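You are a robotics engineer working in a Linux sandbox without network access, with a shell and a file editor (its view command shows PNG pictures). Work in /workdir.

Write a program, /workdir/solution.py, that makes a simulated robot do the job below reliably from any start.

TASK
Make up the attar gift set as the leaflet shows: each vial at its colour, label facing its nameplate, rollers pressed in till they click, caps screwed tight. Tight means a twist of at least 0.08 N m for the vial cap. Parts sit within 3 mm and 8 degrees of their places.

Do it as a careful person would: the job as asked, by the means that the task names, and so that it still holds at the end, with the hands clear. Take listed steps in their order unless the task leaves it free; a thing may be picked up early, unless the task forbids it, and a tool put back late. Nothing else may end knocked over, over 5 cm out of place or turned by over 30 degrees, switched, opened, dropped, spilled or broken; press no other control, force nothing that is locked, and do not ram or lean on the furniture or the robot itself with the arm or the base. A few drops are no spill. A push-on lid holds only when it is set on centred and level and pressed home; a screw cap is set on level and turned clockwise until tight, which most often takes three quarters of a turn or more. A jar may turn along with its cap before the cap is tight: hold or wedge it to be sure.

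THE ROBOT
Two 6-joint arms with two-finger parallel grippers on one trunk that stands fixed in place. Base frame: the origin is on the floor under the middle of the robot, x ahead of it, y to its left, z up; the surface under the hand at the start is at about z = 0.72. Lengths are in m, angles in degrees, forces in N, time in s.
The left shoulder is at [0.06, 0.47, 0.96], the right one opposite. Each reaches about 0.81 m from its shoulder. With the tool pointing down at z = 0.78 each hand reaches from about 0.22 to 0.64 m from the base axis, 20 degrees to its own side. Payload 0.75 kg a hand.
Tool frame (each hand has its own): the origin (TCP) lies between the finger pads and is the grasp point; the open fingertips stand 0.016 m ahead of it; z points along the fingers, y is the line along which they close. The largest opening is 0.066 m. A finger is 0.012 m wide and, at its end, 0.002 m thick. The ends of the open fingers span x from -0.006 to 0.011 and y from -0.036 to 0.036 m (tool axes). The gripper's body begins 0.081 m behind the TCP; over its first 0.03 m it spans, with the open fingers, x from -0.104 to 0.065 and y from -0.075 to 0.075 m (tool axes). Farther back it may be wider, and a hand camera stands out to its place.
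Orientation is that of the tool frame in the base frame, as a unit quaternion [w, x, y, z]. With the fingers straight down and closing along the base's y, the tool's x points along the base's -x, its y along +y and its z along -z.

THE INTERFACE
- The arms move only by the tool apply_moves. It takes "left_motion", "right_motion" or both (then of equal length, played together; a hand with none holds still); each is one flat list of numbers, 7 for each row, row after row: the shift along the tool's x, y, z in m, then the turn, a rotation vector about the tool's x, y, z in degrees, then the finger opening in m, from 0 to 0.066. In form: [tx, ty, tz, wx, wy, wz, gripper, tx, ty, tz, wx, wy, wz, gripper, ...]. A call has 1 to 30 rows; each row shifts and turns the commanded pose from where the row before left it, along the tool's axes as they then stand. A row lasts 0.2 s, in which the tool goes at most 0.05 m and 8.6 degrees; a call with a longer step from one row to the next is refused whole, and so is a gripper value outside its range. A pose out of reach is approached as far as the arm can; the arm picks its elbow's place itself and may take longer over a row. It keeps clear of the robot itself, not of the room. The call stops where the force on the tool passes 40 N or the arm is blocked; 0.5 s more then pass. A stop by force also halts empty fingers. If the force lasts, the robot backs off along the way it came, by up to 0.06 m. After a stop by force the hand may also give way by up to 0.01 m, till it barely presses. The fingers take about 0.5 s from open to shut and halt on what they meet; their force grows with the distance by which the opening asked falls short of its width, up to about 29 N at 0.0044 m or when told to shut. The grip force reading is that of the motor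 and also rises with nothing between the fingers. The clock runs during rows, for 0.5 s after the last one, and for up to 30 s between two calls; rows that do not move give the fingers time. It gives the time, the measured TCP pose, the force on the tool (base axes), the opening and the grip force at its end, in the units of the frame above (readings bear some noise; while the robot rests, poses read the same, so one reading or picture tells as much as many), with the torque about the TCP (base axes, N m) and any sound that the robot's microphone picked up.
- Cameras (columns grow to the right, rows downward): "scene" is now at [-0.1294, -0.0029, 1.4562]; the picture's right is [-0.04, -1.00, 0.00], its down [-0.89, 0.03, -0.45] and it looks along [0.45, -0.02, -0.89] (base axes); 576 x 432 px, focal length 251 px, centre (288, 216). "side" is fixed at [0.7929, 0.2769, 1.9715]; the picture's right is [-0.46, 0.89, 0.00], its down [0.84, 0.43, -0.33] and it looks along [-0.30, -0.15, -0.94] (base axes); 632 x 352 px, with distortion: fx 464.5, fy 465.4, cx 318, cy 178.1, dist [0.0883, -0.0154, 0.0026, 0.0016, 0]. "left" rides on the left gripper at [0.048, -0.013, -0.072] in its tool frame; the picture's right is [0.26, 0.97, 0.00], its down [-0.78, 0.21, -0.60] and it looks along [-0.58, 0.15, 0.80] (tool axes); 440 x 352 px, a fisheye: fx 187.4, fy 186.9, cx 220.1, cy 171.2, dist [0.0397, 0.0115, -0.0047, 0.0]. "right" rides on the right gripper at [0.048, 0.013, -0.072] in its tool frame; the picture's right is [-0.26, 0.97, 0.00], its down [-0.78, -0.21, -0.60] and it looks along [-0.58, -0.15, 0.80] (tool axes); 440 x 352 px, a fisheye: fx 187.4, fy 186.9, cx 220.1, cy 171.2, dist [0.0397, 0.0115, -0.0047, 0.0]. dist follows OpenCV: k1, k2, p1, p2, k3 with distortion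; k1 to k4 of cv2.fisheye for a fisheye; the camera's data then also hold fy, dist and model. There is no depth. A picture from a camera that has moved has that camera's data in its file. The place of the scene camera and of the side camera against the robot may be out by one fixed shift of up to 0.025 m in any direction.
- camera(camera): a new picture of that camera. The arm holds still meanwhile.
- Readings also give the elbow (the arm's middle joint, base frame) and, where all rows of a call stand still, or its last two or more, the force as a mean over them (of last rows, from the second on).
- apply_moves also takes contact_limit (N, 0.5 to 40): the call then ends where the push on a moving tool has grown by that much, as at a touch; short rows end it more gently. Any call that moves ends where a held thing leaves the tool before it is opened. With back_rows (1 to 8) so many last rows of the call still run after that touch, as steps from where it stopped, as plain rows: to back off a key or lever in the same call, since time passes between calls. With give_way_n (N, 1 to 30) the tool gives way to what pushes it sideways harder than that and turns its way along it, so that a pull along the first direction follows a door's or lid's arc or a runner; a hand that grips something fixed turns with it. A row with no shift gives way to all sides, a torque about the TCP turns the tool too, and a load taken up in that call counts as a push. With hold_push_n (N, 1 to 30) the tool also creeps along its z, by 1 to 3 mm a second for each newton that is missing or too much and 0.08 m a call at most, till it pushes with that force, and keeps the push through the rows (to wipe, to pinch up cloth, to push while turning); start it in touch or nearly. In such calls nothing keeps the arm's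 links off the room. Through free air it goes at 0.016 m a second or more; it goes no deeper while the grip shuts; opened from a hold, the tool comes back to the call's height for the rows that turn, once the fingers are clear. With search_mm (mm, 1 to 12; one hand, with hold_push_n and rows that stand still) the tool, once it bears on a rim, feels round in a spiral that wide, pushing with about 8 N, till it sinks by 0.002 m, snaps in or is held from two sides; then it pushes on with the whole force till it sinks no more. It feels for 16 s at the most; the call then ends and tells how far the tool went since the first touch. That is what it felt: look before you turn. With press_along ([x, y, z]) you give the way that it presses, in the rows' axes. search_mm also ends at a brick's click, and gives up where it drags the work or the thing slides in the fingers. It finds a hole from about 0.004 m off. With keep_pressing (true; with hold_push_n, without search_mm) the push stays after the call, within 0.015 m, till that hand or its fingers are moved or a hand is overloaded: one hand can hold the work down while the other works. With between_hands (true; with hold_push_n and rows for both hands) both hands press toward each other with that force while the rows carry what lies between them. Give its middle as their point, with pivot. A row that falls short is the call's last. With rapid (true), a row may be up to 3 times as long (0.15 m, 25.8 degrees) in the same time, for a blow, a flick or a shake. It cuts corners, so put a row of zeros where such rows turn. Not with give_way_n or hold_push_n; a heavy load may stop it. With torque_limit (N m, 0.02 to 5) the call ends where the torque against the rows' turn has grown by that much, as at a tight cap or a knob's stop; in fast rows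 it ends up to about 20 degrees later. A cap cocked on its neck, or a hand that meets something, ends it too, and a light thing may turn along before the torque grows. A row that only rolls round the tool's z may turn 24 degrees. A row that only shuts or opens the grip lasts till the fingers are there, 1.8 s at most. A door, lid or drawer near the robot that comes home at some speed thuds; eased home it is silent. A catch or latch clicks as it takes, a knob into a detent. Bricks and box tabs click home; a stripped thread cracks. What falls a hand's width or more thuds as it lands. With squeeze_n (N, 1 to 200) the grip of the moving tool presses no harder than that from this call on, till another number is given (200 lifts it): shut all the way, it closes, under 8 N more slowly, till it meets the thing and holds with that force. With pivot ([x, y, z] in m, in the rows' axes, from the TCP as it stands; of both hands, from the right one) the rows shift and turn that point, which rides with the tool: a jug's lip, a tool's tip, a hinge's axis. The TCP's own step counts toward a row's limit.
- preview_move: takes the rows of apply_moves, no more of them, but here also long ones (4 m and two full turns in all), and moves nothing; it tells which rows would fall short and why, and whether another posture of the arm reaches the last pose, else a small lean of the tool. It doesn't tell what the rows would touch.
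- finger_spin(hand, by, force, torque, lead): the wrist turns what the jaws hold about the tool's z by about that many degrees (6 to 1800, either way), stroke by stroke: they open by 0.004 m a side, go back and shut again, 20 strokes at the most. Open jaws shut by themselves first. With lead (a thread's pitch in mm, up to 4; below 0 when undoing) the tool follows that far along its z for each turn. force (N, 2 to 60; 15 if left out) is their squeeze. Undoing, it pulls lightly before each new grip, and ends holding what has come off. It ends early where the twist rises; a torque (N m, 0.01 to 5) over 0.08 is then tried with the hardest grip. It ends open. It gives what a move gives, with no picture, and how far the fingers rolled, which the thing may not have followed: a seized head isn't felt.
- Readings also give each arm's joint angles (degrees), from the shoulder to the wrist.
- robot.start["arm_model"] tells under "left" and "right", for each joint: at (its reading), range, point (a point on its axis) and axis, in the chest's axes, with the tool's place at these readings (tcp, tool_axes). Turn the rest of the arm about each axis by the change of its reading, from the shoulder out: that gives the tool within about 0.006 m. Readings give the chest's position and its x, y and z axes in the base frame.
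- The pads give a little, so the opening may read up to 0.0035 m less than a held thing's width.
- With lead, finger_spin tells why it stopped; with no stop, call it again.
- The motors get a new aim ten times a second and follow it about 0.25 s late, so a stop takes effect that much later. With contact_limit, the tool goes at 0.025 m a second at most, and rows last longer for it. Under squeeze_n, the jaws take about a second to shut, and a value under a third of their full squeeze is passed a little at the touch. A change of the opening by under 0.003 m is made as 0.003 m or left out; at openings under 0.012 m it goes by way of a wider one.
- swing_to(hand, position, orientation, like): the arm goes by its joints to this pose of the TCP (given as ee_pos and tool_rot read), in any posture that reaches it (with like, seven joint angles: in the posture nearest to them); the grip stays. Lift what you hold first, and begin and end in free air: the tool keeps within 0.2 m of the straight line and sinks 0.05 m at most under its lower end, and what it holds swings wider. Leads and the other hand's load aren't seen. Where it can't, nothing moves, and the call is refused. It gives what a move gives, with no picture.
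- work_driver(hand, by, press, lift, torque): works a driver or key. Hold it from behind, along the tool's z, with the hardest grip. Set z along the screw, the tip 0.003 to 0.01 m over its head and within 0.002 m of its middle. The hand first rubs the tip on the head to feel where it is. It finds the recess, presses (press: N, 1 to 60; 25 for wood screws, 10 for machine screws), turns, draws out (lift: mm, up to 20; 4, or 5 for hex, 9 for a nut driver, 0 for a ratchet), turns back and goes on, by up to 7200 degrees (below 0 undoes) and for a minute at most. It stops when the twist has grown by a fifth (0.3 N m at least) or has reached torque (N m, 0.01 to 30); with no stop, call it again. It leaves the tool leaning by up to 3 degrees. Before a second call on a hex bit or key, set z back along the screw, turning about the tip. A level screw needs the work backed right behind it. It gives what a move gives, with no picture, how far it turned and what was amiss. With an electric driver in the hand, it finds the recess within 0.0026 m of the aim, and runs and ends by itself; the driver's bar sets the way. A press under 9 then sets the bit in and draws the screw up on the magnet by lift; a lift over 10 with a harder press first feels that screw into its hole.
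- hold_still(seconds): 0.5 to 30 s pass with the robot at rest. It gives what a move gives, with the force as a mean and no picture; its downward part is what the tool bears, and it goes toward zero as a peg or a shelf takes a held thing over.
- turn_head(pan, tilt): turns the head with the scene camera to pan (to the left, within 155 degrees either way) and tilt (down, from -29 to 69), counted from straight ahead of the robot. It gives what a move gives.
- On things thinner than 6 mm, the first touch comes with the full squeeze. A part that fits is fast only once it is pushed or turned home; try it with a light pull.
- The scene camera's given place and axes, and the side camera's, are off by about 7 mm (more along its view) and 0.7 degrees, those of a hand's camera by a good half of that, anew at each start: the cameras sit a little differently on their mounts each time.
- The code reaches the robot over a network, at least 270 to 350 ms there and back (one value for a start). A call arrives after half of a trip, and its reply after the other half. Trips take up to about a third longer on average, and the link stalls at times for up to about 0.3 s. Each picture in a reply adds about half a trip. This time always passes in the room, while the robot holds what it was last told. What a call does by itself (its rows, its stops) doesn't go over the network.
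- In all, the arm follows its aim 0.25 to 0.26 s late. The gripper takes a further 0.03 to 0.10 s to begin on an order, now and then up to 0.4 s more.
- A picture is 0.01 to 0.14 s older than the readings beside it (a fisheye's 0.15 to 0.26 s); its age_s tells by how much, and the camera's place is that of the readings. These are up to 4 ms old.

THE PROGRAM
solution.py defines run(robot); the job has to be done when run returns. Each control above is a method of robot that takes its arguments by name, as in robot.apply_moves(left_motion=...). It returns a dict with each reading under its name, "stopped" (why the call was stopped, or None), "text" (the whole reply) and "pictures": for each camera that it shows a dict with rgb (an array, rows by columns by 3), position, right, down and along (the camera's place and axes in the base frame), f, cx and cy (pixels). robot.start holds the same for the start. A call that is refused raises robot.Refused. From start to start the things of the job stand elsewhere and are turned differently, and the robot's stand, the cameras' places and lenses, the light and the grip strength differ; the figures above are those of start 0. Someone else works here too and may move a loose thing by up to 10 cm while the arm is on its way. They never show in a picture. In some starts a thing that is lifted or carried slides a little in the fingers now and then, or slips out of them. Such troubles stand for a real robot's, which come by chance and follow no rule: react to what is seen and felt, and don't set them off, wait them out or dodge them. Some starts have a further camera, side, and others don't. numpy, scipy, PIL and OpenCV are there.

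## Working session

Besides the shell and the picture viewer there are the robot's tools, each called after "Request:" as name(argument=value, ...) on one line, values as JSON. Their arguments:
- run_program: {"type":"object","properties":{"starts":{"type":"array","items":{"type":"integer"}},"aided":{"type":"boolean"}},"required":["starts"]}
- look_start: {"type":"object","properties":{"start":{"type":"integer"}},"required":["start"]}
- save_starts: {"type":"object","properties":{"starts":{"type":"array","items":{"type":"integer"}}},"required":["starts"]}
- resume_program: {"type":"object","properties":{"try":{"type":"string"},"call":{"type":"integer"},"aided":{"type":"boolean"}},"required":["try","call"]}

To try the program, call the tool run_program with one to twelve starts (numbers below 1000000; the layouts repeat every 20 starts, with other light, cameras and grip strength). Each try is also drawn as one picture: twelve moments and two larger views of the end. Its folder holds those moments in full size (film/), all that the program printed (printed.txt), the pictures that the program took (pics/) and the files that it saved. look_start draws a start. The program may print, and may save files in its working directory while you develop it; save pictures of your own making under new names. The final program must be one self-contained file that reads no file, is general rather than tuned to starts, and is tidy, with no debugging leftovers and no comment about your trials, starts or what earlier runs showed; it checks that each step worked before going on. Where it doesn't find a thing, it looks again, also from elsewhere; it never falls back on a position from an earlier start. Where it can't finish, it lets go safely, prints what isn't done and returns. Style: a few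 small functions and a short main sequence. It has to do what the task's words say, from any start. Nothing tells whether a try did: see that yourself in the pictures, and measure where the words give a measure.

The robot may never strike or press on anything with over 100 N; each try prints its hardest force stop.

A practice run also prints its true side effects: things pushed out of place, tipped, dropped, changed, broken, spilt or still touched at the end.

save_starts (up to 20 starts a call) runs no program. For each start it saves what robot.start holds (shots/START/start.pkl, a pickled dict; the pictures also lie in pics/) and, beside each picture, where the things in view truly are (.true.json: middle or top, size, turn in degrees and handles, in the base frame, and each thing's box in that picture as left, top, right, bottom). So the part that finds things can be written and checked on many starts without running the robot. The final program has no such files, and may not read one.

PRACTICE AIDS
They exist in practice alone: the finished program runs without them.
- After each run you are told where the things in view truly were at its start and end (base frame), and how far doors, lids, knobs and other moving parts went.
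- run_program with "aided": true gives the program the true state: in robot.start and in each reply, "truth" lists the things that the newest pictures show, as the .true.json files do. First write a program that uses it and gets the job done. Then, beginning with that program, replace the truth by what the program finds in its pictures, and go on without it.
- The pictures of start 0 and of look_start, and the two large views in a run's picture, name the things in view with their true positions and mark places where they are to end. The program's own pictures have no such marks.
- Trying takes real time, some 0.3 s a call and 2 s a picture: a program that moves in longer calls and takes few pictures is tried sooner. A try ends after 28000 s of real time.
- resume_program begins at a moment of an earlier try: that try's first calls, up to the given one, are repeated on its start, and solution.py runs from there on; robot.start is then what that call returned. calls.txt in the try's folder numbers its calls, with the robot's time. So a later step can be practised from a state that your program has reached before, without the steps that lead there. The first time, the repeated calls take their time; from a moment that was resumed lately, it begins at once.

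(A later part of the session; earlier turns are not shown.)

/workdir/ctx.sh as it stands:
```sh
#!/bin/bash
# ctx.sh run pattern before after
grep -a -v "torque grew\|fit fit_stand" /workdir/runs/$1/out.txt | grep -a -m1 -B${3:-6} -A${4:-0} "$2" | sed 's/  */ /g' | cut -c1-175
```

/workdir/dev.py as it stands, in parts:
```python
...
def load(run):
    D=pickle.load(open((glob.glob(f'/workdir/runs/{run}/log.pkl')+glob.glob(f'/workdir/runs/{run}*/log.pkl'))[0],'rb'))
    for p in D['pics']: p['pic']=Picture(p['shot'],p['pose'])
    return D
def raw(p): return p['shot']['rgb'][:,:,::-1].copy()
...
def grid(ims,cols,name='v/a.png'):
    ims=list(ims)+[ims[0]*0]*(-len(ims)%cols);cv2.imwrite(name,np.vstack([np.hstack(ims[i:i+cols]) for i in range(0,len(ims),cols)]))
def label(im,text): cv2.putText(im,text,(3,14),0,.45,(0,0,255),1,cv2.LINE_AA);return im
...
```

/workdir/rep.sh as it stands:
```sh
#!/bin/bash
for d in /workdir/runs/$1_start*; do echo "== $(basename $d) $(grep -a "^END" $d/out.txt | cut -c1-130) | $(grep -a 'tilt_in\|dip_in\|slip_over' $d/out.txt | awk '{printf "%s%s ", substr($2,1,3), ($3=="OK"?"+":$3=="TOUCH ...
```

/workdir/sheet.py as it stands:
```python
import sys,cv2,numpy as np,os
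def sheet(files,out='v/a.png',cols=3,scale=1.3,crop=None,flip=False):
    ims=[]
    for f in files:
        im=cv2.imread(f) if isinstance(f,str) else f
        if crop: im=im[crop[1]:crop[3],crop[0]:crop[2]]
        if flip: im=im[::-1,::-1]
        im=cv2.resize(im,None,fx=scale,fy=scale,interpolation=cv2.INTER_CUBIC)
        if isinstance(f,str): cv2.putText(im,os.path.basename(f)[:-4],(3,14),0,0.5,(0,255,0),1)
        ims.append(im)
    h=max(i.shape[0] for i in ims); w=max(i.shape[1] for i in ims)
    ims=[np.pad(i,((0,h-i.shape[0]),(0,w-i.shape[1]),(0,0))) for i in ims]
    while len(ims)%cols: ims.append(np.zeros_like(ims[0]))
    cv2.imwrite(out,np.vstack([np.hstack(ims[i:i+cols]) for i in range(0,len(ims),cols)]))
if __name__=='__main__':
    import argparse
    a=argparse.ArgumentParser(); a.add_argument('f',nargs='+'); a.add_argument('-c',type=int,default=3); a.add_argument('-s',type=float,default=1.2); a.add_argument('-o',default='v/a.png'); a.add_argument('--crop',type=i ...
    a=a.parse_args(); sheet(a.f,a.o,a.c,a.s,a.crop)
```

Request:
run_program(starts=[100,101,102,103,104,105,106,107,108,109], aided=true)

```text
start 100: the program ran to its end; ended at 1572 s after 788 calls; force stops 0; side effects: none; picture: runs/056_start100/film.png
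truly, at the start (base frame, m): attar gift stand middle [0.485, 0.002, 0.732], turned 151.0 degrees; rose attar vial middle [0.527, -0.17, 0.75], turned 90.0 degrees; jasmine attar vial middle [0.567, -0.125, 0.75], turned 30.0 degrees; khus attar vial middle [0.291, -0.125, 0.75], turned -87.0 degrees; roller plug middle [0.428, 0.217, 0.727], turned -162.0 degrees; vial cap middle [0.281, 0.079, 0.731], turned 138.0 degrees; roller plug middle [0.479, 0.336, 0.727], turned -47.0 degrees; vial cap middle [0.38, 0.214, 0.731], turned 80.0 degrees; roller plug middle [0.3, 0.26, 0.727], turned -111.0 degrees; vial cap middle [0.446, 0.422, 0.731], turned -178.0 degrees; leaflet middle [0.751, 0.118, 0.853], turned -94.0 degrees
truly, at the end (base frame, m): attar gift stand middle [0.331, -0.054, 0.732], turned -177.0 degrees; rose attar vial middle [0.388, -0.052, 0.758], turned -178.0 degrees; jasmine attar vial middle [0.331, -0.054, 0.758], turned -180.0 degrees; khus attar vial middle [0.275, -0.056, 0.758], turned -179.0 degrees; roller plug middle [0.388, -0.052, 0.791], turned 60.0 degrees; vial cap middle [0.275, -0.056, 0.791], turned 115.0 degrees; vial cap middle [0.331, -0.054, 0.791], turned -94.0 degrees; vial cap middle [0.388, -0.052, 0.791], turned -114.0 degrees; new dial middle [0.49, -0.49, 0.727], turned -90.0 degrees; knurled dome nut middle [0.42, -0.74, 0.784], turned -90.0 degrees; minute hand middle [0.439, -0.74, 0.774], turned -90.0 degrees; hour hand middle [0.432, -0.74, 0.765], turned -90.0 degrees; knurled ring nut middle [0.42, -0.74, 0.757], turned -90.0 degrees; stained dial middle [0.42, -0.74, 0.757], turned -90.0 degrees; onyx clock case middle [0.414, -0.74, 0.752], turned -90.0 degrees
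91, 791, 791, 791]
[5, 5, 5] troubles 0

start 101: the program ran to its end; ended at 2458 s after 1127 calls; force stops 0; side effects: none; picture: runs/056_start101/film.png
truly, at the start (base frame, m): attar gift stand middle [0.475, 0.044, 0.732], turned -45.0 degrees; rose attar vial middle [0.51, -0.096, 0.75], turned -142.0 degrees; jasmine attar vial middle [0.462, -0.224, 0.75], turned -19.0 degrees; khus attar vial middle [0.478, -0.174, 0.75], turned 129.0 degrees; roller plug middle [0.6, 0.071, 0.727], turned -115.0 degrees; vial cap middle [0.272, 0.041, 0.731], turned 58.0 degrees; roller plug middle [0.572, 0.205, 0.727], turned -78.0 degrees; vial cap middle [0.306, 0.203, 0.731], turned 168.0 degrees; roller plug middle [0.372, 0.171, 0.727], turned 130.0 degrees; vial cap middle [0.368, 0.337, 0.731], turned 107.0 degrees
truly, at the end (base frame, m): attar gift stand middle [0.348, -0.032, 0.732], turned -1.0 degrees; rose attar vial middle [0.292, -0.031, 0.758], turned 1.0 degrees; jasmine attar vial middle [0.347, -0.032, 0.758], turned -1.0 degrees; khus attar vial middle [0.404, -0.033, 0.758], turned -2.0 degrees; vial cap middle [0.404, -0.033, 0.791], turned 105.0 degrees; vial cap middle [0.292, -0.031, 0.791], turned 123.0 degrees; vial cap middle [0.347, -0.032, 0.791], turned 166.0 degrees; new dial middle [0.49, -0.49, 0.727], turned -90.0 degrees; knurled dome nut middle [0.42, -0.74, 0.784], turned -90.0 degrees; minute hand middle [0.439, -0.74, 0.774], turned -90.0 degrees; hour hand middle [0.432, -0.74, 0.765], turned -90.0 degrees; knurled ring nut middle [0.42, -0.74, 0.757], turned -90.0 degrees; stained dial middle [0.42, -0.74, 0.757], turned -90.0 degrees; onyx clock case middle [0.414, -0.74, 0.752], turned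 -90.0 degrees
91, 791, 791, 791]
[5, 5, 5] troubles 4

start 102: the program ran to its end; ended at 2155 s after 1063 calls; force stops 0; side effects: none; picture: runs/056_start102/film.png
truly, at the start (base frame, m): attar gift stand middle [0.515, -0.023, 0.732], turned 20.0 degrees; rose attar vial middle [0.613, -0.146, 0.75], turned -65.0 degrees; jasmine attar vial middle [0.541, -0.141, 0.75], turned -63.0 degrees; khus attar vial middle [0.334, -0.106, 0.75], turned 146.0 degrees; roller plug middle [0.33, -0.003, 0.727], turned 86.0 degrees; vial cap middle [0.38, 0.089, 0.731], turned -49.0 degrees; roller plug middle [0.515, 0.103, 0.727], turned 74.0 degrees; vial cap middle [0.412, 0.213, 0.731], turned -153.0 degrees; roller plug middle [0.494, 0.247, 0.727], turned 146.0 degrees; vial cap middle [0.37, 0.143, 0.731], turned 70.0 degrees; leaflet middle [0.784, 0.14, 0.853], turned -84.0 degrees
truly, at the end (base frame, m): attar gift stand middle [0.363, -0.037, 0.732], turned 81.0 degrees; rose attar vial middle [0.355, -0.092, 0.758], turned 81.0 degrees; jasmine attar vial middle [0.363, -0.037, 0.758], turned 80.0 degrees; khus attar vial middle [0.372, 0.018, 0.758], turned 83.0 degrees; vial cap middle [0.355, -0.092, 0.791], turned -83.0 degrees; vial cap middle [0.363, -0.037, 0.791], turned -106.0 degrees; vial cap middle [0.372, 0.018, 0.791], turned -148.0 degrees; new dial middle [0.54, -0.49, 0.727], turned -90.0 degrees; knurled dome nut middle [0.47, -0.74, 0.784], turned -90.0 degrees; minute hand middle [0.49, -0.74, 0.774], turned -90.0 degrees; hour hand middle [0.482, -0.74, 0.765], turned -90.0 degrees; knurled ring nut middle [0.47, -0.74, 0.757], turned -90.0 degrees; stained dial middle [0.47, -0.74, 0.757],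 turned -90.0 degrees; onyx clock case middle [0.464, -0.74, 0.752], turned -90.0 degrees
91, 791, 791, 791]
[5, 5, 5] troubles 1

start 103: the program ran to its end; ended at 1921 s after 912 calls; force stops 0; side effects: none; picture: runs/056_start103/film.png
truly, at the start (base frame, m): attar gift stand middle [0.47, 0.029, 0.732], turned 16.0 degrees; rose attar vial middle [0.435, -0.089, 0.75], turned -83.0 degrees; jasmine attar vial middle [0.495, -0.102, 0.75], turned 66.0 degrees; khus attar vial middle [0.416, -0.166, 0.75], turned -28.0 degrees; roller plug middle [0.455, 0.365, 0.727], turned -12.0 degrees; vial cap middle [0.326, 0.075, 0.731], turned -139.0 degrees; roller plug middle [0.467, 0.265, 0.727], turned 133.0 degrees; vial cap middle [0.4, 0.196, 0.731], turned 109.0 degrees; roller plug middle [0.348, 0.274, 0.727], turned 137.0 degrees; vial cap middle [0.327, 0.204, 0.731], turned 90.0 degrees
truly, at the end (base frame, m): attar gift stand middle [0.34, -0.021, 0.732], turned 41.0 degrees; rose attar vial middle [0.298, -0.058, 0.758], turned 38.0 degrees; jasmine attar vial middle [0.34, -0.021, 0.758], turned 40.0 degrees; khus attar vial middle [0.383, 0.016, 0.758], turned 41.0 degrees; vial cap middle [0.298, -0.058, 0.791], turned -96.0 degrees; vial cap middle [0.383, 0.016, 0.792], turned -127.0 degrees; vial cap middle [0.34, -0.021, 0.791], turned -135.0 degrees; new dial middle [0.49, -0.49, 0.727], turned -90.0 degrees; knurled dome nut middle [0.42, -0.74, 0.784], turned -90.0 degrees; minute hand middle [0.439, -0.74, 0.774], turned -90.0 degrees; hour hand middle [0.432, -0.74, 0.765], turned -90.0 degrees; knurled ring nut middle [0.42, -0.74, 0.757], turned -90.0 degrees; stained dial middle [0.42, -0.74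, 0.757], turned -90.0 degrees; onyx clock case middle [0.414, -0.74, 0.752], turned -90.0 degrees
58, 791, 791, 792]
[5, 5, 5] troubles 2

start 104: the program ran to its end; ended at 1736 s after 835 calls; force stops 0; side effects: none; picture: runs/056_start104/film.png
truly, at the start (base frame, m): attar gift stand middle [0.418, 0.071, 0.732], turned 106.0 degrees; rose attar vial middle [0.495, -0.154, 0.75], turned -127.0 degrees; jasmine attar vial middle [0.521, -0.227, 0.75], turned -134.0 degrees; khus attar vial middle [0.426, -0.205, 0.75], turned -69.0 degrees; vial cap middle [0.56, 0.116, 0.731], turned -116.0 degrees; roller plug middle [0.579, 0.233, 0.727], turned 65.0 degrees; vial cap middle [0.288, 0.205, 0.731], turned -103.0 degrees; roller plug middle [0.266, 0.145, 0.727], turned 78.0 degrees; vial cap middle [0.379, 0.225, 0.731], turned -125.0 degrees; leaflet middle [0.756, 0.051, 0.853], turned -93.0 degrees
truly, at the end (base frame, m): attar gift stand middle [0.343, -0.019, 0.732], turned 122.0 degrees; rose attar vial middle [0.372, -0.067, 0.758], turned 121.0 degrees; jasmine attar vial middle [0.343, -0.019, 0.758], turned 120.0 degrees; khus attar vial middle [0.313, 0.028, 0.758], turned 120.0 degrees; vial cap middle [0.343, -0.019, 0.791], turned -121.0 degrees; vial cap middle [0.372, -0.067, 0.792], turned -111.0 degrees; vial cap middle [0.313, 0.028, 0.791], turned -164.0 degrees; new dial middle [0.49, -0.49, 0.727], turned -90.0 degrees; knurled dome nut middle [0.42, -0.74, 0.784], turned -90.0 degrees; minute hand middle [0.44, -0.74, 0.774], turned -90.0 degrees; hour hand middle [0.432, -0.74, 0.765], turned -90.0 degrees; knurled ring nut middle [0.42, -0.74, 0.757], turned -90.0 degrees; stained dial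 middle [0.42, -0.74, 0.757], turned -90.0 degrees; onyx clock case middle [0.414, -0.74, 0.752], turned -90.0 degrees
91, 791, 791, 792]
[5, 5, 5] troubles 0

start 105: the program ran to its end; ended at 2149 s after 1024 calls; force stops 0; side effects: none; picture: runs/056_start105/film.png
truly, at the start (base frame, m): attar gift stand middle [0.519, 0.009, 0.732], turned 95.0 degrees; rose attar vial middle [0.502, -0.22, 0.75], turned -153.0 degrees; jasmine attar vial middle [0.563, -0.15, 0.75], turned 93.0 degrees; khus attar vial middle [0.369, -0.1, 0.75], turned -34.0 degrees; roller plug middle [0.307, 0.32, 0.727], turned -55.0 degrees; vial cap middle [0.468, 0.265, 0.731], turned 64.0 degrees; roller plug middle [0.604, 0.164, 0.727], turned -30.0 degrees; vial cap middle [0.458, 0.342, 0.731], turned -31.0 degrees; roller plug middle [0.523, 0.26, 0.727], turned -174.0 degrees; vial cap middle [0.6, 0.399, 0.731], turned 126.0 degrees
truly, at the end (base frame, m): attar gift stand middle [0.357, -0.033, 0.732], turned 84.0 degrees; rose attar vial middle [0.351, -0.089, 0.758], turned 83.0 degrees; jasmine attar vial middle [0.357, -0.033, 0.758], turned 81.0 degrees; khus attar vial middle [0.364, 0.023, 0.758], turned 84.0 degrees; vial cap middle [0.351, -0.089, 0.791], turned -112.0 degrees; vial cap middle [0.357, -0.033, 0.791], turned -144.0 degrees; vial cap middle [0.364, 0.023, 0.791], turned -124.0 degrees; new dial middle [0.54, -0.44, 0.727], turned -90.0 degrees; knurled dome nut middle [0.47, -0.69, 0.784], turned -90.0 degrees; minute hand middle [0.489, -0.69, 0.774], turned -90.0 degrees; hour hand middle [0.482, -0.69, 0.765], turned -90.0 degrees; knurled ring nut middle [0.47, -0.69, 0.757], turned -90.0 degrees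; stained dial middle [0.47, -0.69, 0.757], turned -90.0 degrees; onyx clock case middle [0.464, -0.69, 0.752], turned -90.0 degrees
91, 791, 791, 791]
[5, 5, 5] troubles 3

start 106: the program ran to its end; ended at 1787 s after 849 calls; force stops 0; side effects: none; picture: runs/056_start106/film.png
truly, at the start (base frame, m): attar gift stand middle [0.504, -0.091, 0.732], turned -27.0 degrees; rose attar vial middle [0.519, -0.312, 0.75], turned -47.0 degrees; jasmine attar vial middle [0.589, -0.197, 0.75], turned 29.0 degrees; khus attar vial middle [0.305, -0.122, 0.75], turned -130.0 degrees; roller plug middle [0.336, 0.087, 0.727], turned -84.0 degrees; vial cap middle [0.341, 0.142, 0.731], turned -57.0 degrees; roller plug middle [0.385, 0.208, 0.727], turned -104.0 degrees; vial cap middle [0.415, 0.153, 0.731], turned 71.0 degrees; roller plug middle [0.544, 0.008, 0.727], turned 31.0 degrees; vial cap middle [0.422, 0.278, 0.731], turned 176.0 degrees
truly, at the end (base frame, m): attar gift stand middle [0.352, -0.023, 0.732], turned -30.0 degrees; rose attar vial middle [0.303, 0.005, 0.758], turned -30.0 degrees; jasmine attar vial middle [0.352, -0.023, 0.758], turned -32.0 degrees; khus attar vial middle [0.402, -0.051, 0.758], turned -29.0 degrees; vial cap middle [0.303, 0.005, 0.791], turned -159.0 degrees; vial cap middle [0.402, -0.051, 0.792], turned -112.0 degrees; roller plug middle [0.402, -0.051, 0.791], turned -48.0 degrees; vial cap middle [0.352, -0.023, 0.791], turned -122.0 degrees; new dial middle [0.49, -0.49, 0.727], turned -90.0 degrees; knurled dome nut middle [0.42, -0.74, 0.784], turned -90.0 degrees; minute hand middle [0.439, -0.74, 0.774], turned -90.0 degrees; hour hand middle [0.432, -0.74, 0.765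], turned -90.0 degrees; knurled ring nut middle [0.42, -0.74, 0.757], turned -90.0 degrees; stained dial middle [0.42, -0.74, 0.757], turned -90.0 degrees; onyx clock case middle [0.414, -0.74, 0.752], turned -90.0 degrees
91, 791, 791, 792]
[5, 5, 5] troubles 0

start 107: the program ran to its end; ended at 2013 s after 923 calls; force stops 0; side effects: none; picture: runs/056_start107/film.png
truly, at the start (base frame, m): attar gift stand middle [0.403, -0.008, 0.732], turned -180.0 degrees; rose attar vial middle [0.477, -0.293, 0.75], turned 173.0 degrees; jasmine attar vial middle [0.384, -0.173, 0.75], turned -121.0 degrees; khus attar vial middle [0.26, -0.127, 0.75], turned -56.0 degrees; vial cap middle [0.321, 0.139, 0.731], turned 136.0 degrees; roller plug middle [0.602, 0.213, 0.727], turned -107.0 degrees; vial cap middle [0.357, 0.078, 0.731], turned -29.0 degrees; roller plug middle [0.282, -0.001, 0.727], turned -122.0 degrees; vial cap middle [0.342, 0.284, 0.731], turned -42.0 degrees; leaflet middle [0.75, 0.073, 0.853], turned -96.0 degrees
truly, at the end (base frame, m): attar gift stand middle [0.38, -0.082, 0.732], turned 180.0 degrees; rose attar vial middle [0.437, -0.082, 0.758], turned 179.0 degrees; jasmine attar vial middle [0.38, -0.082, 0.758], turned 177.0 degrees; khus attar vial middle [0.324, -0.081, 0.758], turned 178.0 degrees; vial cap middle [0.324, -0.081, 0.791], turned -150.0 degrees; vial cap middle [0.437, -0.082, 0.791], turned -104.0 degrees; vial cap middle [0.38, -0.082, 0.792], turned -82.0 degrees; new dial middle [0.49, -0.49, 0.727], turned -90.0 degrees; knurled dome nut middle [0.42, -0.74, 0.784], turned -90.0 degrees; minute hand middle [0.439, -0.74, 0.774], turned -90.0 degrees; hour hand middle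 [0.432, -0.74, 0.765], turned -90.0 degrees; knurled ring nut middle [0.42, -0.74, 0.757], turned -90.0 degrees; stained dial middle [0.42, -0.74, 0.757], turned -90.0 degrees; onyx clock case middle [0.414, -0.74, 0.752], turned -90.0 degrees
58, 791, 791, 792]
[5, 5, 5] troubles 0

start 108: the program ran to its end; ended at 1803 s after 880 calls; force stops 0; side effects: none; picture: runs/056_start108/film.png
truly, at the start (base frame, m): attar gift stand middle [0.482, 0.092, 0.732], turned -104.0 degrees; rose attar vial middle [0.436, -0.184, 0.75], turned -104.0 degrees; jasmine attar vial middle [0.484, -0.076, 0.75], turned -167.0 degrees; khus attar vial middle [0.325, -0.122, 0.75], turned -46.0 degrees; roller plug middle [0.247, 0.059, 0.727], turned 176.0 degrees; vial cap middle [0.326, 0.135, 0.731], turned -42.0 degrees; roller plug middle [0.391, 0.354, 0.727], turned -90.0 degrees; vial cap middle [0.235, 0.126, 0.731], turned -178.0 degrees; roller plug middle [0.294, -0.01, 0.727], turned -164.0 degrees; vial cap middle [0.314, 0.247, 0.731], turned 72.0 degrees; new dial middle [0.44, -0.44, 0.727], turned -90.0 degrees; leaflet middle [0.727, 0.089, 0.853], turned -92.0 degrees
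truly, at the end (base frame, m): attar gift stand middle [0.378, -0.047, 0.732], turned -80.0 degrees; rose attar vial middle [0.368, 0.008, 0.758], turned -80.0 degrees; jasmine attar vial middle [0.378, -0.047, 0.758], turned -80.0 degrees; khus attar vial middle [0.388, -0.102, 0.758], turned -79.0 degrees; vial cap middle [0.368, 0.008, 0.791], turned 90.0 degrees; vial cap middle [0.378, -0.047, 0.791], turned -72.0 degrees; vial cap middle [0.388, -0.102, 0.791], turned 162.0 degrees; new dial middle [0.44, -0.44, 0.727], turned -90.0 degrees; knurled dome nut middle [0.37, -0.69, 0.784], turned -90.0 degrees; minute hand middle [0.389, -0.69, 0.774], turned -90.0 degrees; hour hand middle [0.382, -0.69, 0.765], turned -90.0 degrees; knurled ring nut middle [0.37, -0.69, 0.757], turned -90.0 degrees; stained dial middle [0.37, -0.69, 0.757], turned -90.0 degrees; onyx clock case middle [0.364, -0.69, 0.752], turned -90.0 degrees; leaflet middle [0.719, -0.69, 0.853], turned -90.0 degrees
58, 791, 791, 791]
[5, 5, 5] troubles 1

start 109: the program ran to its end; ended at 1773 s after 804 calls; force stops 0; side effects: none; picture: runs/056_start109/film.png
truly, at the start (base frame, m): attar gift stand middle [0.489, 0.013, 0.732], turned -86.0 degrees; rose attar vial middle [0.417, -0.181, 0.75], turned 142.0 degrees; jasmine attar vial middle [0.51, -0.17, 0.75], turned -44.0 degrees; khus attar vial middle [0.309, -0.157, 0.75], turned -20.0 degrees; roller plug middle [0.395, 0.138, 0.727], turned 102.0 degrees; vial cap middle [0.367, 0.057, 0.731], turned 4.0 degrees; roller plug middle [0.415, 0.22, 0.727], turned -123.0 degrees; vial cap middle [0.257, 0.138, 0.731], turned 104.0 degrees; roller plug middle [0.28, -0.045, 0.727], turned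 39.0 degrees; vial cap middle [0.4, 0.317, 0.731], turned 41.0 degrees; leaflet middle [0.74, 0.006, 0.853], turned -95.0 degrees; new dial middle [0.44, -0.49, 0.727], turned -90.0 degrees
truly, at the end (base frame, m): attar gift stand middle [0.347, -0.025, 0.732], turned -56.0 degrees; rose attar vial middle [0.316, 0.021, 0.758], turned -59.0 degrees; jasmine attar vial middle [0.347, -0.025, 0.758], turned -56.0 degrees; khus attar vial middle [0.378, -0.072, 0.758], turned -57.0 degrees; vial cap middle [0.378, -0.072, 0.791], turned 154.0 degrees; vial cap middle [0.347, -0.025, 0.792], turned -108.0 degrees; roller plug middle [0.316, 0.021, 0.791], turned 16.0 degrees; vial cap middle [0.316, 0.021, 0.791], turned -162.0 degrees; new dial middle [0.44, -0.49, 0.727], turned -90.0 degrees; knurled dome nut middle [0.37, -0.74, 0.784], turned -90.0 degrees; minute hand middle [0.389, -0.74, 0.774], turned -90.0 degrees; hour hand middle [0.382, -0.74, 0.765], turned -90.0 degrees; knurled ring nut middle [0.37, -0.74, 0.757], turned -90.0 degrees; stained dial middle [0.37, -0.74, 0.757], turned -90.0 degrees; onyx clock case middle [0.364, -0.74, 0.752], turned -90.0 degrees; leaflet middle [0.719, -0.74, 0.853], turned -90.0 degrees
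91, 791, 791, 792]
[5, 5, 5] troubles 0
```

```bash
cd /workdir && ./rep.sh 056
```

```text
== 056_start100 END [5, 5, 5] troubles 0 yaws [-1, -3, -2] z [758, 758, 758, 791, 791, 791, 791, 791] | ros+ jas+ khu+ rol. rol+ rol. rol+ rol. rol+ cap+ cap+ cap+ | turns 149 150 149 149 150 149 15 17 150 150 150 149 150 142 12 150 149 150 150 149 149 6 11 
== 056_start101 END [5, 5, 5] troubles 4 yaws [2, 0, -1] z [758, 758, 758, 791, 791, 791, 791, 791, 791] | ros+ jas+ khu+ rol. rol- rol+ rol. rol+ rol. rol+ cap+ cap+ cap+ | turns 150 149 149 149 150 149 11 9 149 149 149 149 150 148 2 2 149 150 150 150 150 149 12 8 
TROUBLE n483 the cap has been moved
TROUBLE n662 the khus vial's neck is not where it should be
TROUBLE n722 the rose vial's neck is not where it should be
TROUBLE n778 the khus vial's neck is not where it should be
== 056_start102 END [5, 5, 5] troubles 1 yaws [0, -1, 2] z [758, 758, 758, 791, 791, 791, 791, 791, 791] | ros+ jas+ khu+ rol. rol. rol+ rol. rol+ rol. rol+ cap+ cap+ cap+ | turns 149 150 149 149 149 149 8 13 149 149 150 149 149 149 11 9 150 149 150 150 150 149 3 4 
TROUBLE n325 the roller has shifted in the fingers
== 056_start103 END [5, 5, 5] troubles 2 yaws [-3, -1, 0] z [758, 758, 758, 791, 791, 792] | ros+ jas+ khu+ rol. rol+ rol. rol+ rol. rol+ cap+ cap+ cap+ | turns 150 149 150 149 150 142 40 149 149 149 149 149 131 12 150 149 150 150 150 149 19 16 
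TROUBLE n303 the roller is not where it was seen
TROUBLE n618 the stand is not where it was seen
== 056_start104 END [5, 5, 5] troubles 0 yaws [-1, -2, -2] z [758, 758, 758, 791, 791, 791, 792] | ros+ jas- jas+ khu+ rol. rol+ rol. rol+ rol. rol+ cap+ cap+ cap+ | turns 150 149 150 150 150 149 10 12 150 150 150 150 150 140 12 149 149 150 149 150 150 17 15 
== 056_start105 END [5, 5, 5] troubles 3 yaws [-1, -3, 0] z [758, 758, 758, 791, 791, 791, 791, 791, 791] | ros+ jas+ khu+ rol. rol+ rol. rol+ rol. rol+ cap+ cap+ cap+ | turns 149 149 149 150 149 149 12 15 150 149 150 149 149 150 13 20 149 150 150 150 149 149 13 9 
SWEEP roller [0.52 0.26 0.73] shift [-71.57 -35.75   0.  ] left z [-0. -0. -1.]
TROUBLE n274 the roller is not where it was seen
SWEEP roller [0.52 0.26 0.73] shift [-70.93 -37.     0.  ] left z [ 0. -0. -1.]
TROUBLE n341 the roller is not where it was seen
TROUBLE n378 the roller is not where it was seen
== 056_start106 END [5, 5, 5] troubles 0 yaws [0, -2, 1] z [758, 758, 758, 791, 791, 791, 792] | ros+ jas- jas+ khu+ rol. rol+ rol. rol+ rol. rol+ cap+ cap+ cap+ | turns 149 150 150 149 150 149 10 7 149 149 149 150 149 148 3 3 150 149 150 150 149 149 13 3 
== 056_start107 END [5, 5, 5] troubles 0 yaws [-1, -3, -2] z [758, 758, 758, 791, 791, 792] | ros+ jas+ khu+ rol. rol- rol- rol- rol- rol- rol+ rol. rol+ rol. rol+ cap+ cap+ cap+ | turns 150 150 150 149 150 146 8 2 149 149 150 150 149 149 12 11 150 149 150 149 150 135 29 
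== 056_start108 END [5, 5, 5] troubles 1 yaws [0, 0, 1] z [758, 758, 758, 791, 791, 791] | ros+ jas+ khu+ rol. rol+ rol. rol+ rol. rol. rol- rol+ cap+ cap+ cap+ | turns 150 150 150 150 149 149 2 4 150 150 150 149 150 149 4 6 150 150 150 149 150 148 5 5 
TROUBLE n368 the khus vial's neck is not where it should be
== 056_start109 END [5, 5, 5] troubles 0 yaws [-3, 0, -1] z [758, 758, 758, 791, 791, 791, 792] | ros+ jas+ khu+ rol. rol- rol+ rol. rol+ rol. rol+ cap+ cap+ cap+ | turns 150 150 150 150 149 149 15 11 149 150 150 149 149 134 14 150 150 149 150 150 145 2 
```

```bash
cd /workdir && grep -a -v "^ n[0-9]\|turned n" runs/056_start101/out.txt | sed -n '/CHECKPOINT 333/,/CHECKPOINT 4/p' | cut -c1-170 | head -70; ./ctx.sh 056_start108 "TROUBLE n368" 8 2
```

```text
CHECKPOINT 333 call 473 t 1073.6
   inspected(3, True) cap n480 est [364.96 335.03 731.82] tilt 90 yaw -72 true-est [ 3.04  1.97 -0.82] tilt 90 yaw 107.0
PLAN cap left final pitch 45 cost 2.0  [0.36 0.35 0.73] [ 0.28 -0.05  0.78] cam z -0.71 0.71
   again 0.00 [0. 0. 0.]
TROUBLE n483 the cap has been moved
Setback: the cap has been moved.
   fit(0.95 206 moved 2.0) stand n488 est [340.36 -43.88 732.  ] tilt 0 yaw 2 true-est [2.64 2.88 0.  ] tilt 0 yaw 1.0
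survey ['cap 1.93 [0.43 0.35]', 'cap 1.69 [0.3 0.2]', 'cap 1.46 [0.27 0.04]']
   inspected(3, True) cap n520 est [430.05 350.33 731.7 ] tilt 90 yaw 81 true-est [2.95 1.67 0.3 ] tilt 90 yaw 170.0
PLAN cap left final pitch 45 cost 0.5  [0.43 0.34 0.73] [ 0.34 -0.04  0.78] cam z -0.71 0.71
   again 0.90 [-0.5   0.18  0.7 ]
   held cap n532 est [368.67  11.51 825.19] tilt 0 yaw -118 true-est [ 3.33  1.49 -1.19] tilt 1 yaw -13.0
   fit(0.91 89 moved 0.7) stand n532 est [339.83 -43.47 732.  ] tilt 0 yaw 2 true-est [3.17 2.47 0.  ] tilt 0 yaw 1.0
   axis n532 roller score 0.63 [0.3  0.02]
      n545 edge out 1.4 side 1.4 z 11.4 Fz 1.9
      n546 edge out -0.9 side -0.1 z 4.3 Fz 1.9
      n547 edge out 0.3 side 1.0 z 2.1 Fz 3.8
    slip_over cap OK
   released cap n552 est [340.39 -43.34 805.11] tilt 0 yaw -118 true-est [ 2.61  2.34 -9.11] tilt 0 yaw -12.0
CHECKPOINT 343 call 553 t 1235.3
   fit(0.88 234 moved 1.4) stand n556 est [338.85 -44.47 732.  ] tilt 0 yaw 2 true-est [4.15 3.47 0.  ] tilt 0 yaw 1.0
   axis n556 cap score 0.68 [-0.05 -0.27]
   fit(0.69 189 moved 2.2) stand n567 est [338.34 -46.61 732.  ] tilt 0 yaw 2 true-est [3.66 3.61 0.  ] tilt 0 yaw 1.0
   axis n567 cap score 0.88 [-0.34 -0.1 ]
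   fit(0.73 209 moved 0.3) stand n578 est [338.46 -46.32 732.  ] tilt 0 yaw 1 true-est [3.54 3.32 0.  ] tilt 0 yaw 1.0
   axis n578 cap score 0.94 [-0.1   0.09]
   fit(0.73 205 moved 0.9) stand n587 est [338.88 -45.56 732.  ] tilt 0 yaw 2 true-est [4.12 3.56 0.  ] tilt 0 yaw 1.0
   axis n587 cap score 0.88 [0.14 0.4 ]
   fit(0.74 210 moved 3.2) stand n597 est [340.78 -42.94 732.  ] tilt 0 yaw 1 true-est [4.22 3.94 0.  ] tilt 0 yaw 1.0
   axis n597 cap score 0.87 [0.61 0.84]
   fit(0.76 213 moved 0.1) stand n608 est [340.76 -43.02 732.  ] tilt 0 yaw 1 true-est [4.24 4.02 0.  ] tilt 0 yaw 1.0
   axis n608 cap score 0.91 [-0.11  0.07]
   fit(0.72 202 moved 0.1) stand n619 est [340.82 -43.05 732.  ] tilt 0 yaw 1 true-est [3.18 4.05 0.  ] tilt 0 yaw 1.0
   axis n619 cap score 0.92 [0.02 0.2 ]
   fit(0.74 208 moved 0.3) stand n631 est [340.71 -42.77 732.  ] tilt 0 yaw 1 true-est [4.29 3.77 0.  ] tilt 0 yaw 1.0
   axis n631 cap score 0.93 [-0.01  0.07]
CHECKPOINT 353 call 643 t 1431.7
   inspected(3, True) cap n650 est [303.19 200.15 732.34] tilt 90 yaw -12 true-est [ 2.81  2.85 -1.34] tilt 90 yaw 168.0
PLAN cap left final pitch 60 cost 2.3  [0.29 0.2  0.73] [ 0.4  -0.04  0.78] cam z -0.50 0.87
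   again 0.93 [0.26 1.31 0.35]
   held cap n662 est [427.41  10.03 823.3 ] tilt 1 yaw -119 true-est [ 2.59  2.97 -1.3 ] tilt 1 yaw 62.0
   fit(0.93 40 moved 0.3) stand n662 est [340.38 -42.69 732.  ] tilt 0 yaw 1 true-est [4.62 3.69 0.  ] tilt 0 yaw 1.0
   axis n662 roller score 0.40 [1.31 0.4 ]
TROUBLE n662 the khus vial's neck is not where it should be
Setback: the khus vial's neck is not where it should be.
   released cap n672 est [450.22  60.27 732.61] tilt 90 yaw 60 true-est [ 3.78  1.73 -0.61] tilt 90 yaw -30.0
   fit(0.94 221 moved 1.8) stand n676 est [341.41 -42.05 732.  ] tilt 0 yaw 1 true-est [3.59 3.05 0.  ] tilt 0 yaw 1.0
survey ['cap 1.94 [0.45 0.06]', 'cap 1.46 [0.27 0.04]']
   inspected(3, True) cap n708 est [451.37  59.5  732.21] tilt 90 yaw 60 true-est [ 2.63  2.5  -0.21] tilt 90 yaw -30.0
PLAN cap left final pitch 60 cost 1.0  [0.44 0.05 0.73] [ 0.29 -0.04  0.78] cam z -0.50 0.87
   again 0.94 [-1.22 -0.57  1.06]
   held cap n722 est [298.23  26.01 824.99] tilt 1 yaw -104 true-est [ 2.77  0.99 -0.99] tilt 2 yaw 91.0
   fit(0.88 45 moved 1.4) stand n722 est [340.46 -41.09 732.  ] tilt 0 yaw 1 true-est [4.54 2.09 0.  ] tilt 0 yaw 1.0
   axis n722 roller score 0.37 [1.26 1.17]
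TROUBLE n722 the rose vial's neck is not where it should be
Setback: the rose vial's neck is not where it should be.
   released cap n732 est [329.25  59.95 732.54] tilt 90 yaw 30 true-est [ 2.75  2.05 -1.54] tilt 90 yaw -60.0
   fit(0.86 208 moved 2.2) stand n736 est [341.28 -42.07 732.  ] tilt 0 yaw 1 true-est [3.72 3.07 0.  ] tilt 0 yaw 1.0
survey ['cap 1.92 [0.33 0.06]', 'cap 1.39 [0.27 0.04]']
   inspected(3, True) cap n768 est [328.71  58.44 732.26] tilt 90 yaw 30 true-est [ 3.29  3.56 -1.26] tilt 90 yaw -60.0
PLAN cap left final pitch 60 cost 1.4  [0.32 0.05 0.73] [ 0.4  -0.04  0.78] cam z -0.50 0.87
   again 0.97 [0.17 1.47 1.01]
   held cap n778 est [377.98  24.48 823.35] tilt 1 yaw -74 true-est [ 2.02  1.52 -2.35] tilt 2 yaw 121.0
   fit(0.86 36 moved 0.6) stand n778 est [341.68 -42.49 732.  ] tilt 0 yaw 2 true-est [3.32 3.49 0.  ] tilt 0 yaw 1.0
   axis n778 roller score 0.31 [-0.06  0.63]
TROUBLE n778 the khus vial's neck is not where it should be
Setback: the khus vial's neck is not where it should be.
   released cap n789 est [390.42  59.97 732.8 ] tilt 90 yaw 60 true-est [ 2.58  1.03 -1.8 ] tilt 90 yaw -31.0
   fit(0.87 176 moved 2.1) stand n793 est [341.18 -42.3  732.  ] tilt 0 yaw 1 true-est [3.82 3.3  0.  ] tilt 0 yaw 1.0
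survey ['cap 1.98 [0.39 0.06]', 'cap 1.46 [0.27 0.04]']
 again 0.39 [-0.15 -3.6 -0.51]
 held roller n356 est [403.97 -48.74 817.38] tilt 2 yaw -104 true-est [ 2.03 -1.26 -0.38] tilt 1 yaw 77.0
 fit(0.91 79 moved 1.2) stand n356 est [378.85 -41.49 732. ] tilt 0 yaw -74 true-est [ 2.15 -0.51 0. ] tilt 0 yaw -75.0
 axis n356 neck score 0.59 [0.71 0.7 ]
 dip_in roller TOUCH n365 calls 8 depth -0.8 ahead 0.0 left 0.8 Fz 7.2
 held roller n368 est [407.01 -53.47 827.31] tilt 1 yaw -104 true-est [ 0.99 0.47 -0.31] tilt 2 yaw 77.0
 fit(0.96 65 moved 1.2) stand n368 est [379.7 -42.39 732. ] tilt 0 yaw -74 true-est [1.3 0.39 0. ] tilt 0 yaw -75.0
 axis n368 neck score 0.49 [0.54 0.03]
TROUBLE n368 the khus vial's neck is not where it should be
Setback: the khus vial's neck is not where it should be.
 released roller n377 est [449.09 0.62 727.52] tilt 90 yaw 90 true-est [-0.09 0.38 -0.52] tilt 90 yaw 179.0
```

```bash
cd /workdir && cat > t83.py <<'E'
from dev import *
D=pickle.load(open('runs/056_start101/log.pkl','rb'))
ims=[label(cv2.resize(raw(q),None,fx=1.3,fy=1.3),str(q['n'])) for q in D['pics'] if q['n'] in (483,662,722,778)]
grid(ims,2)
E
OMP_NUM_THREADS=1 python3 t83.py
```

```text
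(no output)
```

View /workdir/v/a.png

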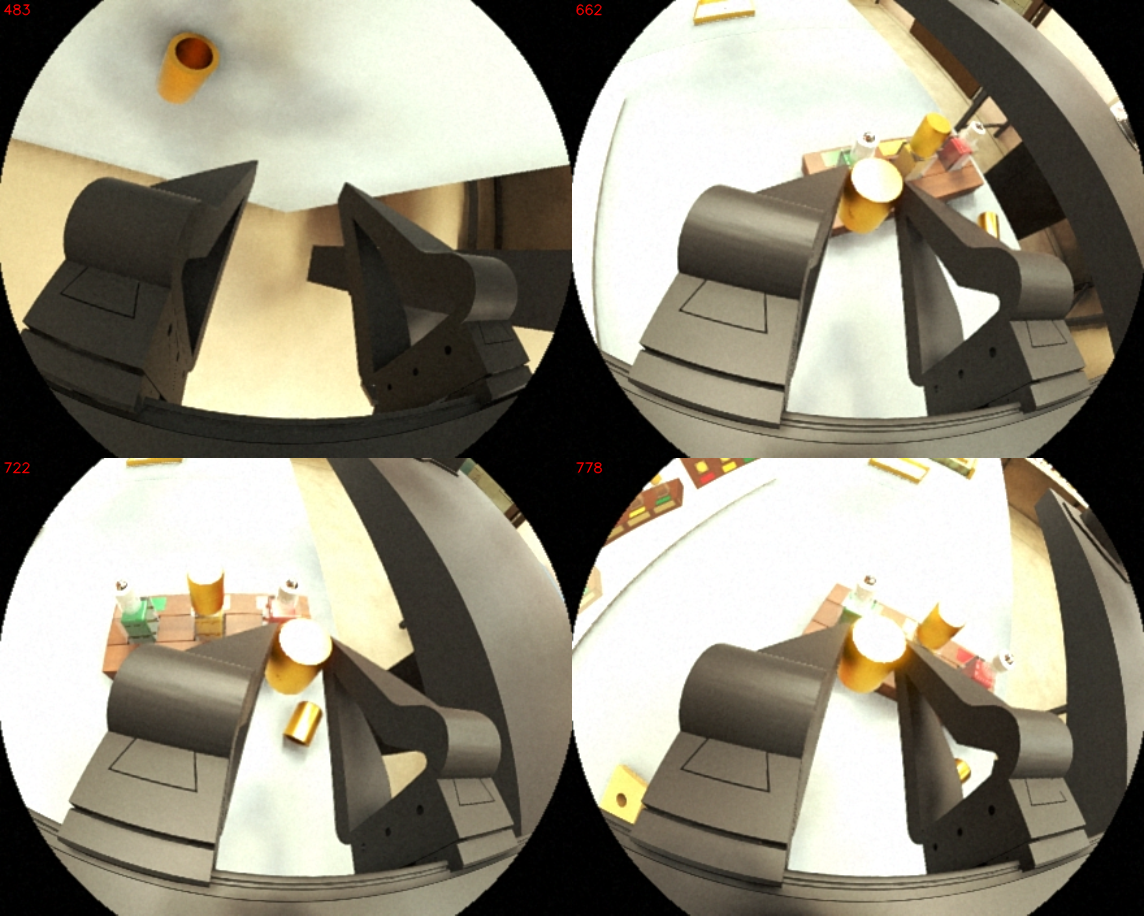

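```bash
cd /workdir && for f in runs/04[4-9]_*/out.txt runs/05*_*/out.txt; do grep -a -A1 "axis n.* \(neck\|roller\) score 0.[0-5]" $f | grep -a -v "^--" | paste - - | sed "s|^|$(echo $f | cut -d/ -f2) |" | tr -s ' \t' | cut -c1-140; done | awk '{ if ($6+0 < 0.56) print }' | head -70; cat runs/04[4-9]_*/out.txt runs/05*_*/out.txt | grep -a -c "axis n.* \(neck\|roller\) score"; grep -n "ROLLER_TOP\|NECK =\|CAP_TOP" -A2 src/d_things.py | head -40
```

```text
047_start61 axis n406 neck score 0.54 [ 0.93 -0.45]	 dip_in roller OK n411 calls 4 depth 5.6 ahead -0.0 left -0.2 Fz 3.5
047_start68 axis n354 neck score 0.46 [ 0.19 -0.06]	TROUBLE n354 the khus vial's neck is not where it should be
050_start71 axis n299 neck score 0.51 [0.63 0.41]	 dip_in roller TOUCH n308 calls 8 depth -1.1 ahead 1.0 left 1.9 Fz 7.8
050_start73 axis n363 roller score 0.48 [0.33 0.74]	 fit(0.87 208 moved 0.3) stand n402 est [377.18 -38.46 732. ] tilt 0 yaw 147 true-est [0
050_start73 axis n402 roller score 0.49 [-0.03 0.79]	 fit(0.90 226 moved 0.1) stand n435 est [377.16 -38.51 732. ] tilt 0 yaw 147 true-est [
050_start73 axis n435 roller score 0.49 [-0.73 0.38]	TROUBLE n463 no roller clicks into the jasmine vial
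050_start73 axis n575 roller score 0.50 [1.24 0.93]	 fit(0.86 126 moved 2.8) stand n615 est [379.4 -36.43 732. ] tilt 0 yaw 148 true-est [-1
050_start73 axis n725 roller score 0.50 [0.06 0.32]	 fit(0.87 197 moved 0.5) stand n757 est [377.53 -38.09 732. ] tilt 0 yaw 147 true-est [0
050_start73 axis n757 roller score 0.47 [-0.38 1.1 ]	 fit(0.87 197 moved 0.5) stand n795 est [377.17 -38.49 732. ] tilt 0 yaw 147 true-est [
051_start80 axis n387 neck score 0.54 [0.3 0.7]	 dip_in roller TOUCH n396 calls 8 depth -1.4 ahead 1.2 left 1.7 Fz 9.4
051_start80 axis n399 neck score 0.49 [0.81 0.48]	TROUBLE n399 the jasmine vial's neck is not where it should be
055_start96 axis n1143 roller score 0.33 [0.92 3.56]	TROUBLE n1143 the rose vial's neck is not where it should be
056_start101 axis n662 roller score 0.40 [1.31 0.4 ]	TROUBLE n662 the khus vial's neck is not where it should be
056_start101 axis n722 roller score 0.37 [1.26 1.17]	TROUBLE n722 the rose vial's neck is not where it should be
056_start101 axis n778 roller score 0.31 [-0.06 0.63]	TROUBLE n778 the khus vial's neck is not where it should be
056_start108 axis n368 neck score 0.49 [0.54 0.03]	TROUBLE n368 the khus vial's neck is not where it should be
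824
50:ROLLER_TOP = [(lathe((7.2, 17)), DARKER, False), (BALL * [0.94, 0.94, 1], -DARKER, False)]
51:CAP_TOP = [(lathe((10.05, 30)), ANY, False)]
52:NECK = [(lathe((7.3, 0)), DARKER, False), (lathe((5.2, 0)), -DARKER, False)]
53-
54-
```

```bash
cd /workdir && cat src/b_camera.py
```

```text
# ---------------------------------------------------------------- pictures and outline fitting
class Picture:
    """A hand camera's picture in linear light, scaled so that the table top reads (1, 1, 1)."""

    def __init__(self, shot, camera_pose):
        self.pose = camera_pose
        self.focal = np.array([shot["f"], shot["fy"]])
        self.centre = np.array([shot["cx"], shot["cy"]])
        self.lens = np.r_[shot["dist"][::-1], 1.0]
        light = (shot["rgb"].astype(np.float32) / 255) ** 2.2
        grid = np.mgrid[0.26:0.6:0.008, -0.36:0.44:0.008, TABLE:TABLE + 1:2].reshape(3, -1).T
        seen = self.sample(light, grid)
        seen = seen[(seen.min(1) > 0.06) & (seen.min(1) > 0.4 * seen.max(1))]
        self.light = light / (np.median(seen, 0) if len(seen) > 30 else np.float32(0.45))
        smooth = cv2.GaussianBlur(self.light, (0, 0), 1)
        black = (smooth.max(2) < 0.3) & (smooth.max(2) < 1.7 * smooth.min(2) + 0.012)
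        _, label, stats, _ = cv2.connectedComponentsWithStats(black.astype(np.uint8))
        robot = (stats[:, cv2.CC_STAT_AREA] > 2000)[label] & black
        self.free = 1 - cv2.dilate(robot.astype(np.uint8), np.ones((5, 5))).astype(np.float32)

    @property
    def eye(self):
        return self.pose[:3, 3]

    def pixels(self, points):
        local = apply(inverse(self.pose), points)
        radius = np.maximum(np.hypot(local[..., 0], local[..., 1]), 1e-9)
        angle = np.arctan2(radius, local[..., 2])
        scale = angle * np.polyval(self.lens, np.minimum(angle, 1.5) ** 2) / radius
        return local[..., :2] * scale[..., None] * self.focal + self.centre

    def rays(self, pixels):
        flat = (np.asarray(pixels, float) - self.centre) / self.focal
        angle = bent = np.maximum(np.linalg.norm(flat, axis=-1, keepdims=True), 1e-9)
        for _ in range(6):
            angle = bent / np.polyval(self.lens, angle ** 2)
        return np.concatenate([flat * np.sin(angle) / bent, np.cos(angle)], -1) @ self.pose[:3, :3].T

    def on_level(self, pixels, height):
        rays = self.rays(pixels)
        return self.eye + rays * ((height - self.eye[2]) / np.minimum(rays[..., 2:], -1e-3))

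    def sample(self, image, points):
        return lookup(image, self.pixels(points))

    def without(self, bodies):
        """The picture with some convex bodies marked as being in the way."""
        masked = copy.copy(self)
        masked.free = self.free.copy()
        for corners in bodies:
            cv2.fillConvexPoly(masked.free, cv2.convexHull(self.pixels(corners).round().astype(np.int32)), 0)
        return masked


def lookup(image, pixels, how=cv2.INTER_LINEAR):
    """Values of an image at any array of pixel positions; zero outside it."""
    flat = pixels.reshape(-1, 2).astype(np.float32)
    padded = np.pad(flat, ((0, -len(flat) % 512 + 512), (0, 0))).reshape(-1, 512, 2)
    values = cv2.remap(image, padded, None, how).reshape((-1,) + image.shape[2:])
    return values[:len(flat)].reshape(pixels.shape[:-1] + image.shape[2:])


def box(x, y, z):
    """Corners of a box whose ranges are given in mm."""
    return np.array([[a, b, c] for a in x for b in y for c in z]) * MM


def lattice(x, y, z, spacing):
    """Points that fill a box whose ranges are given in mm."""
    spans = [np.linspace(a, b, int(np.ceil(abs(b - a) / spacing)) + 1) for a, b in (x, y, z)]
    return np.stack(np.meshgrid(*spans), -1).reshape(-1, 3) * MM


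def lathe(*rings):
    """Points on circles about z, each given as (radius, z) in mm."""
    a = np.linspace(0, 2 * np.pi, 36, endpoint=False)
    return np.vstack([np.c_[r * np.cos(a), r * np.sin(a), np.full(36, z)] for r, z in rings]) * MM


def silhouette(corners, eye):
    """Those corners of a convex body that make its outline from the eye, clockwise as seen."""
    along = unit(corners.mean(0) - eye)
    right = unit(np.cross(along, np.eye(3)[np.argmin(abs(along))]))
    rays = corners - eye
    flat = np.c_[rays @ right, rays @ np.cross(along, right)] / np.maximum(rays @ along, 1e-3)[:, None]
    return corners[cv2.convexHull((flat * 1000).astype(np.float32), returnPoints=False)[:, 0]]


def covered(points, corners, eye, margin=0.0):
    """Which points lie within a convex body's outline, widened by an angle."""
    ring = silhouette(corners, eye) - eye
    inward = unit(np.cross(ring, np.roll(ring, -1, 0)))
    return (unit(points - eye) @ inward.T).min(-1) > -margin


def outline(corners, eye, spacing=0.011):
    """Points and directions along a convex body's outline, about two pixels apart."""
    ring = silhouette(corners, eye)
    step = np.roll(ring, -1, 0) - ring
    length = np.linalg.norm(unit(ring + step - eye) - unit(ring - eye), axis=1)
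    ends = np.cumsum(length)
    at = np.linspace(0, ends[-1], max(int(ends[-1] / spacing), 8), endpoint=False) + 0.1 * spacing
    side = np.minimum(np.searchsorted(ends, at), len(ring) - 1)
    share = 1 - (ends[side] - at) / np.maximum(length[side], 1e-9)
    return ring[side] + share[:, None] * step[side], unit(step[side])


def model_edges(pieces, eye, blockers=()):
    """Visible outline points of a model: (corners, colour step going out, solid) for each piece."""
    rows = []
    for corners, step, solid in pieces:
        points, along = outline(corners, eye)
        keep = np.ones(len(points), bool)
        for other in [p[0] for p in pieces if solid and p[2] and p[0] is not corners] + list(blockers):
            keep &= ~covered(points, other, eye, 0.004)
        rows.append(np.c_[points, along, np.tile(step, (len(points), 1))][keep])
    return np.split(np.vstack(rows), 3, axis=1)


def find_edges(picture, at, tangent, step, reach):
    """For each pixel of an outline: the nearest fitting edge, its normal, whether found, whether in view."""
    normal = np.c_[tangent[:, 1], -tangent[:, 0]]
    offsets = np.arange(-reach - 1, reach + 1.01, 0.25)
    line = at[:, None] + offsets[:, None] * normal[:, None]
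    profile = sum(lookup(picture.light, line + k * tangent[:, None], cv2.INTER_CUBIC) for k in (-1, 0, 1)) / 3
    change, offsets = profile[:, 6:] - profile[:, :-6], offsets[3:-3]
    signed = (change * unit(step)[:, None]).sum(2)
    slope = np.where(step.any(1)[:, None], signed, np.linalg.norm(change, axis=2))
    contrast = slope / (profile[:, 3:-3].mean(2) + 0.15)
    free = lookup(picture.free, line)[:, 3:-3] > 0.99
    best = np.argmax(np.minimum(contrast, 0.5 + 0.3 * contrast) * free * np.exp(-0.5 * (offsets / reach) ** 2), 1)
    row = np.arange(len(at))
    for _ in range(4):
        best = np.clip(best, 1, len(offsets) - 2)
        best = best + np.argmax([slope[row, best + k] for k in (-1, 0, 1)], 0) - 1
    best = np.clip(best, 1, len(offsets) - 2)
    before, peak, after = (slope[row, best + k] for k in (-1, 0, 1))
    offset = offsets[best] + 0.125 * (before - after) / np.minimum(before - 2 * peak + after, -1e-9)
    in_view = free[:, len(offsets) // 2]
    found = in_view & free[row, best] & (peak >= np.maximum(before, after)) & (contrast[row, best] > 0.07)
    return at + offset[:, None] * normal, normal, found, in_view


@dataclass
class Fit:
    pose: np.ndarray
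    score: float
    count: int
    information: np.ndarray


def fit_outline(pictures, pieces, start, sigma, reaches=(6, 4, 3, 2, 2), blockers=()):
    """Moves a model until its outline lies on the pictures' edges.

    sigma is how far the start may be off, in mm and degrees along the model's axes.
    Of several pictures, each may slide by a pixel or two.
    """
    slide = [1.5 if len(pictures) > 1 else 0.001] * (2 * len(pictures))
    prior = np.diag(1 / np.r_[np.array(sigma) * np.repeat([MM, DEG], 3), slide] ** 2)
    T, slides = start, np.zeros((len(pictures), 2))
    for reach in reaches:
        slopes, misses, visible = [], [], 0
        for k, picture in enumerate(pictures):
            local = inverse(T)
            points, along, step = model_edges(pieces, apply(local, picture.eye), [apply(local, b) for b in blockers])
            moved = [picture.pixels(apply(T @ from_vector(v), points)) + slides[k] for v in np.eye(7, 6) * 1e-5]
            tangent = unit(picture.pixels(apply(T, points + 1e-4 * along)) + slides[k] - moved[6])
            edge, normal, found, in_view = find_edges(picture, moved[6], tangent, step, reach)
            gaps = np.array([((edge - m) * normal).sum(1)[found] for m in moved]).T
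            slopes.append(np.c_[(gaps[:, 6:] - gaps[:, :6]) / 1e-5, np.kron(np.eye(len(pictures))[k], normal[found])])
            misses.append(gaps[:, 6])
            visible += in_view.sum()
        slopes, misses, change = np.vstack(slopes), np.concatenate(misses), np.zeros(len(prior))
        drift = np.r_[to_vector(inverse(start) @ T), slides.ravel()]
        for scale in reach * np.array([1, 0.5, 0.3, 0.2, 0.2]):
            weight = 1 / (1 + ((misses - slopes @ change) / scale) ** 2) / (0.3 * reach) ** 2
            information = slopes.T @ (weight[:, None] * slopes)
            change = np.linalg.solve(information + prior, slopes.T @ (weight * misses) - prior @ drift)
        T, slides, misses = T @ from_vector(change), slides + change[6:].reshape(-1, 2), misses - slopes @ change
    count = int((abs(misses) < 0.7).sum())
    return Fit(T, count / max(visible, 1), count, information[:6, :6])
```

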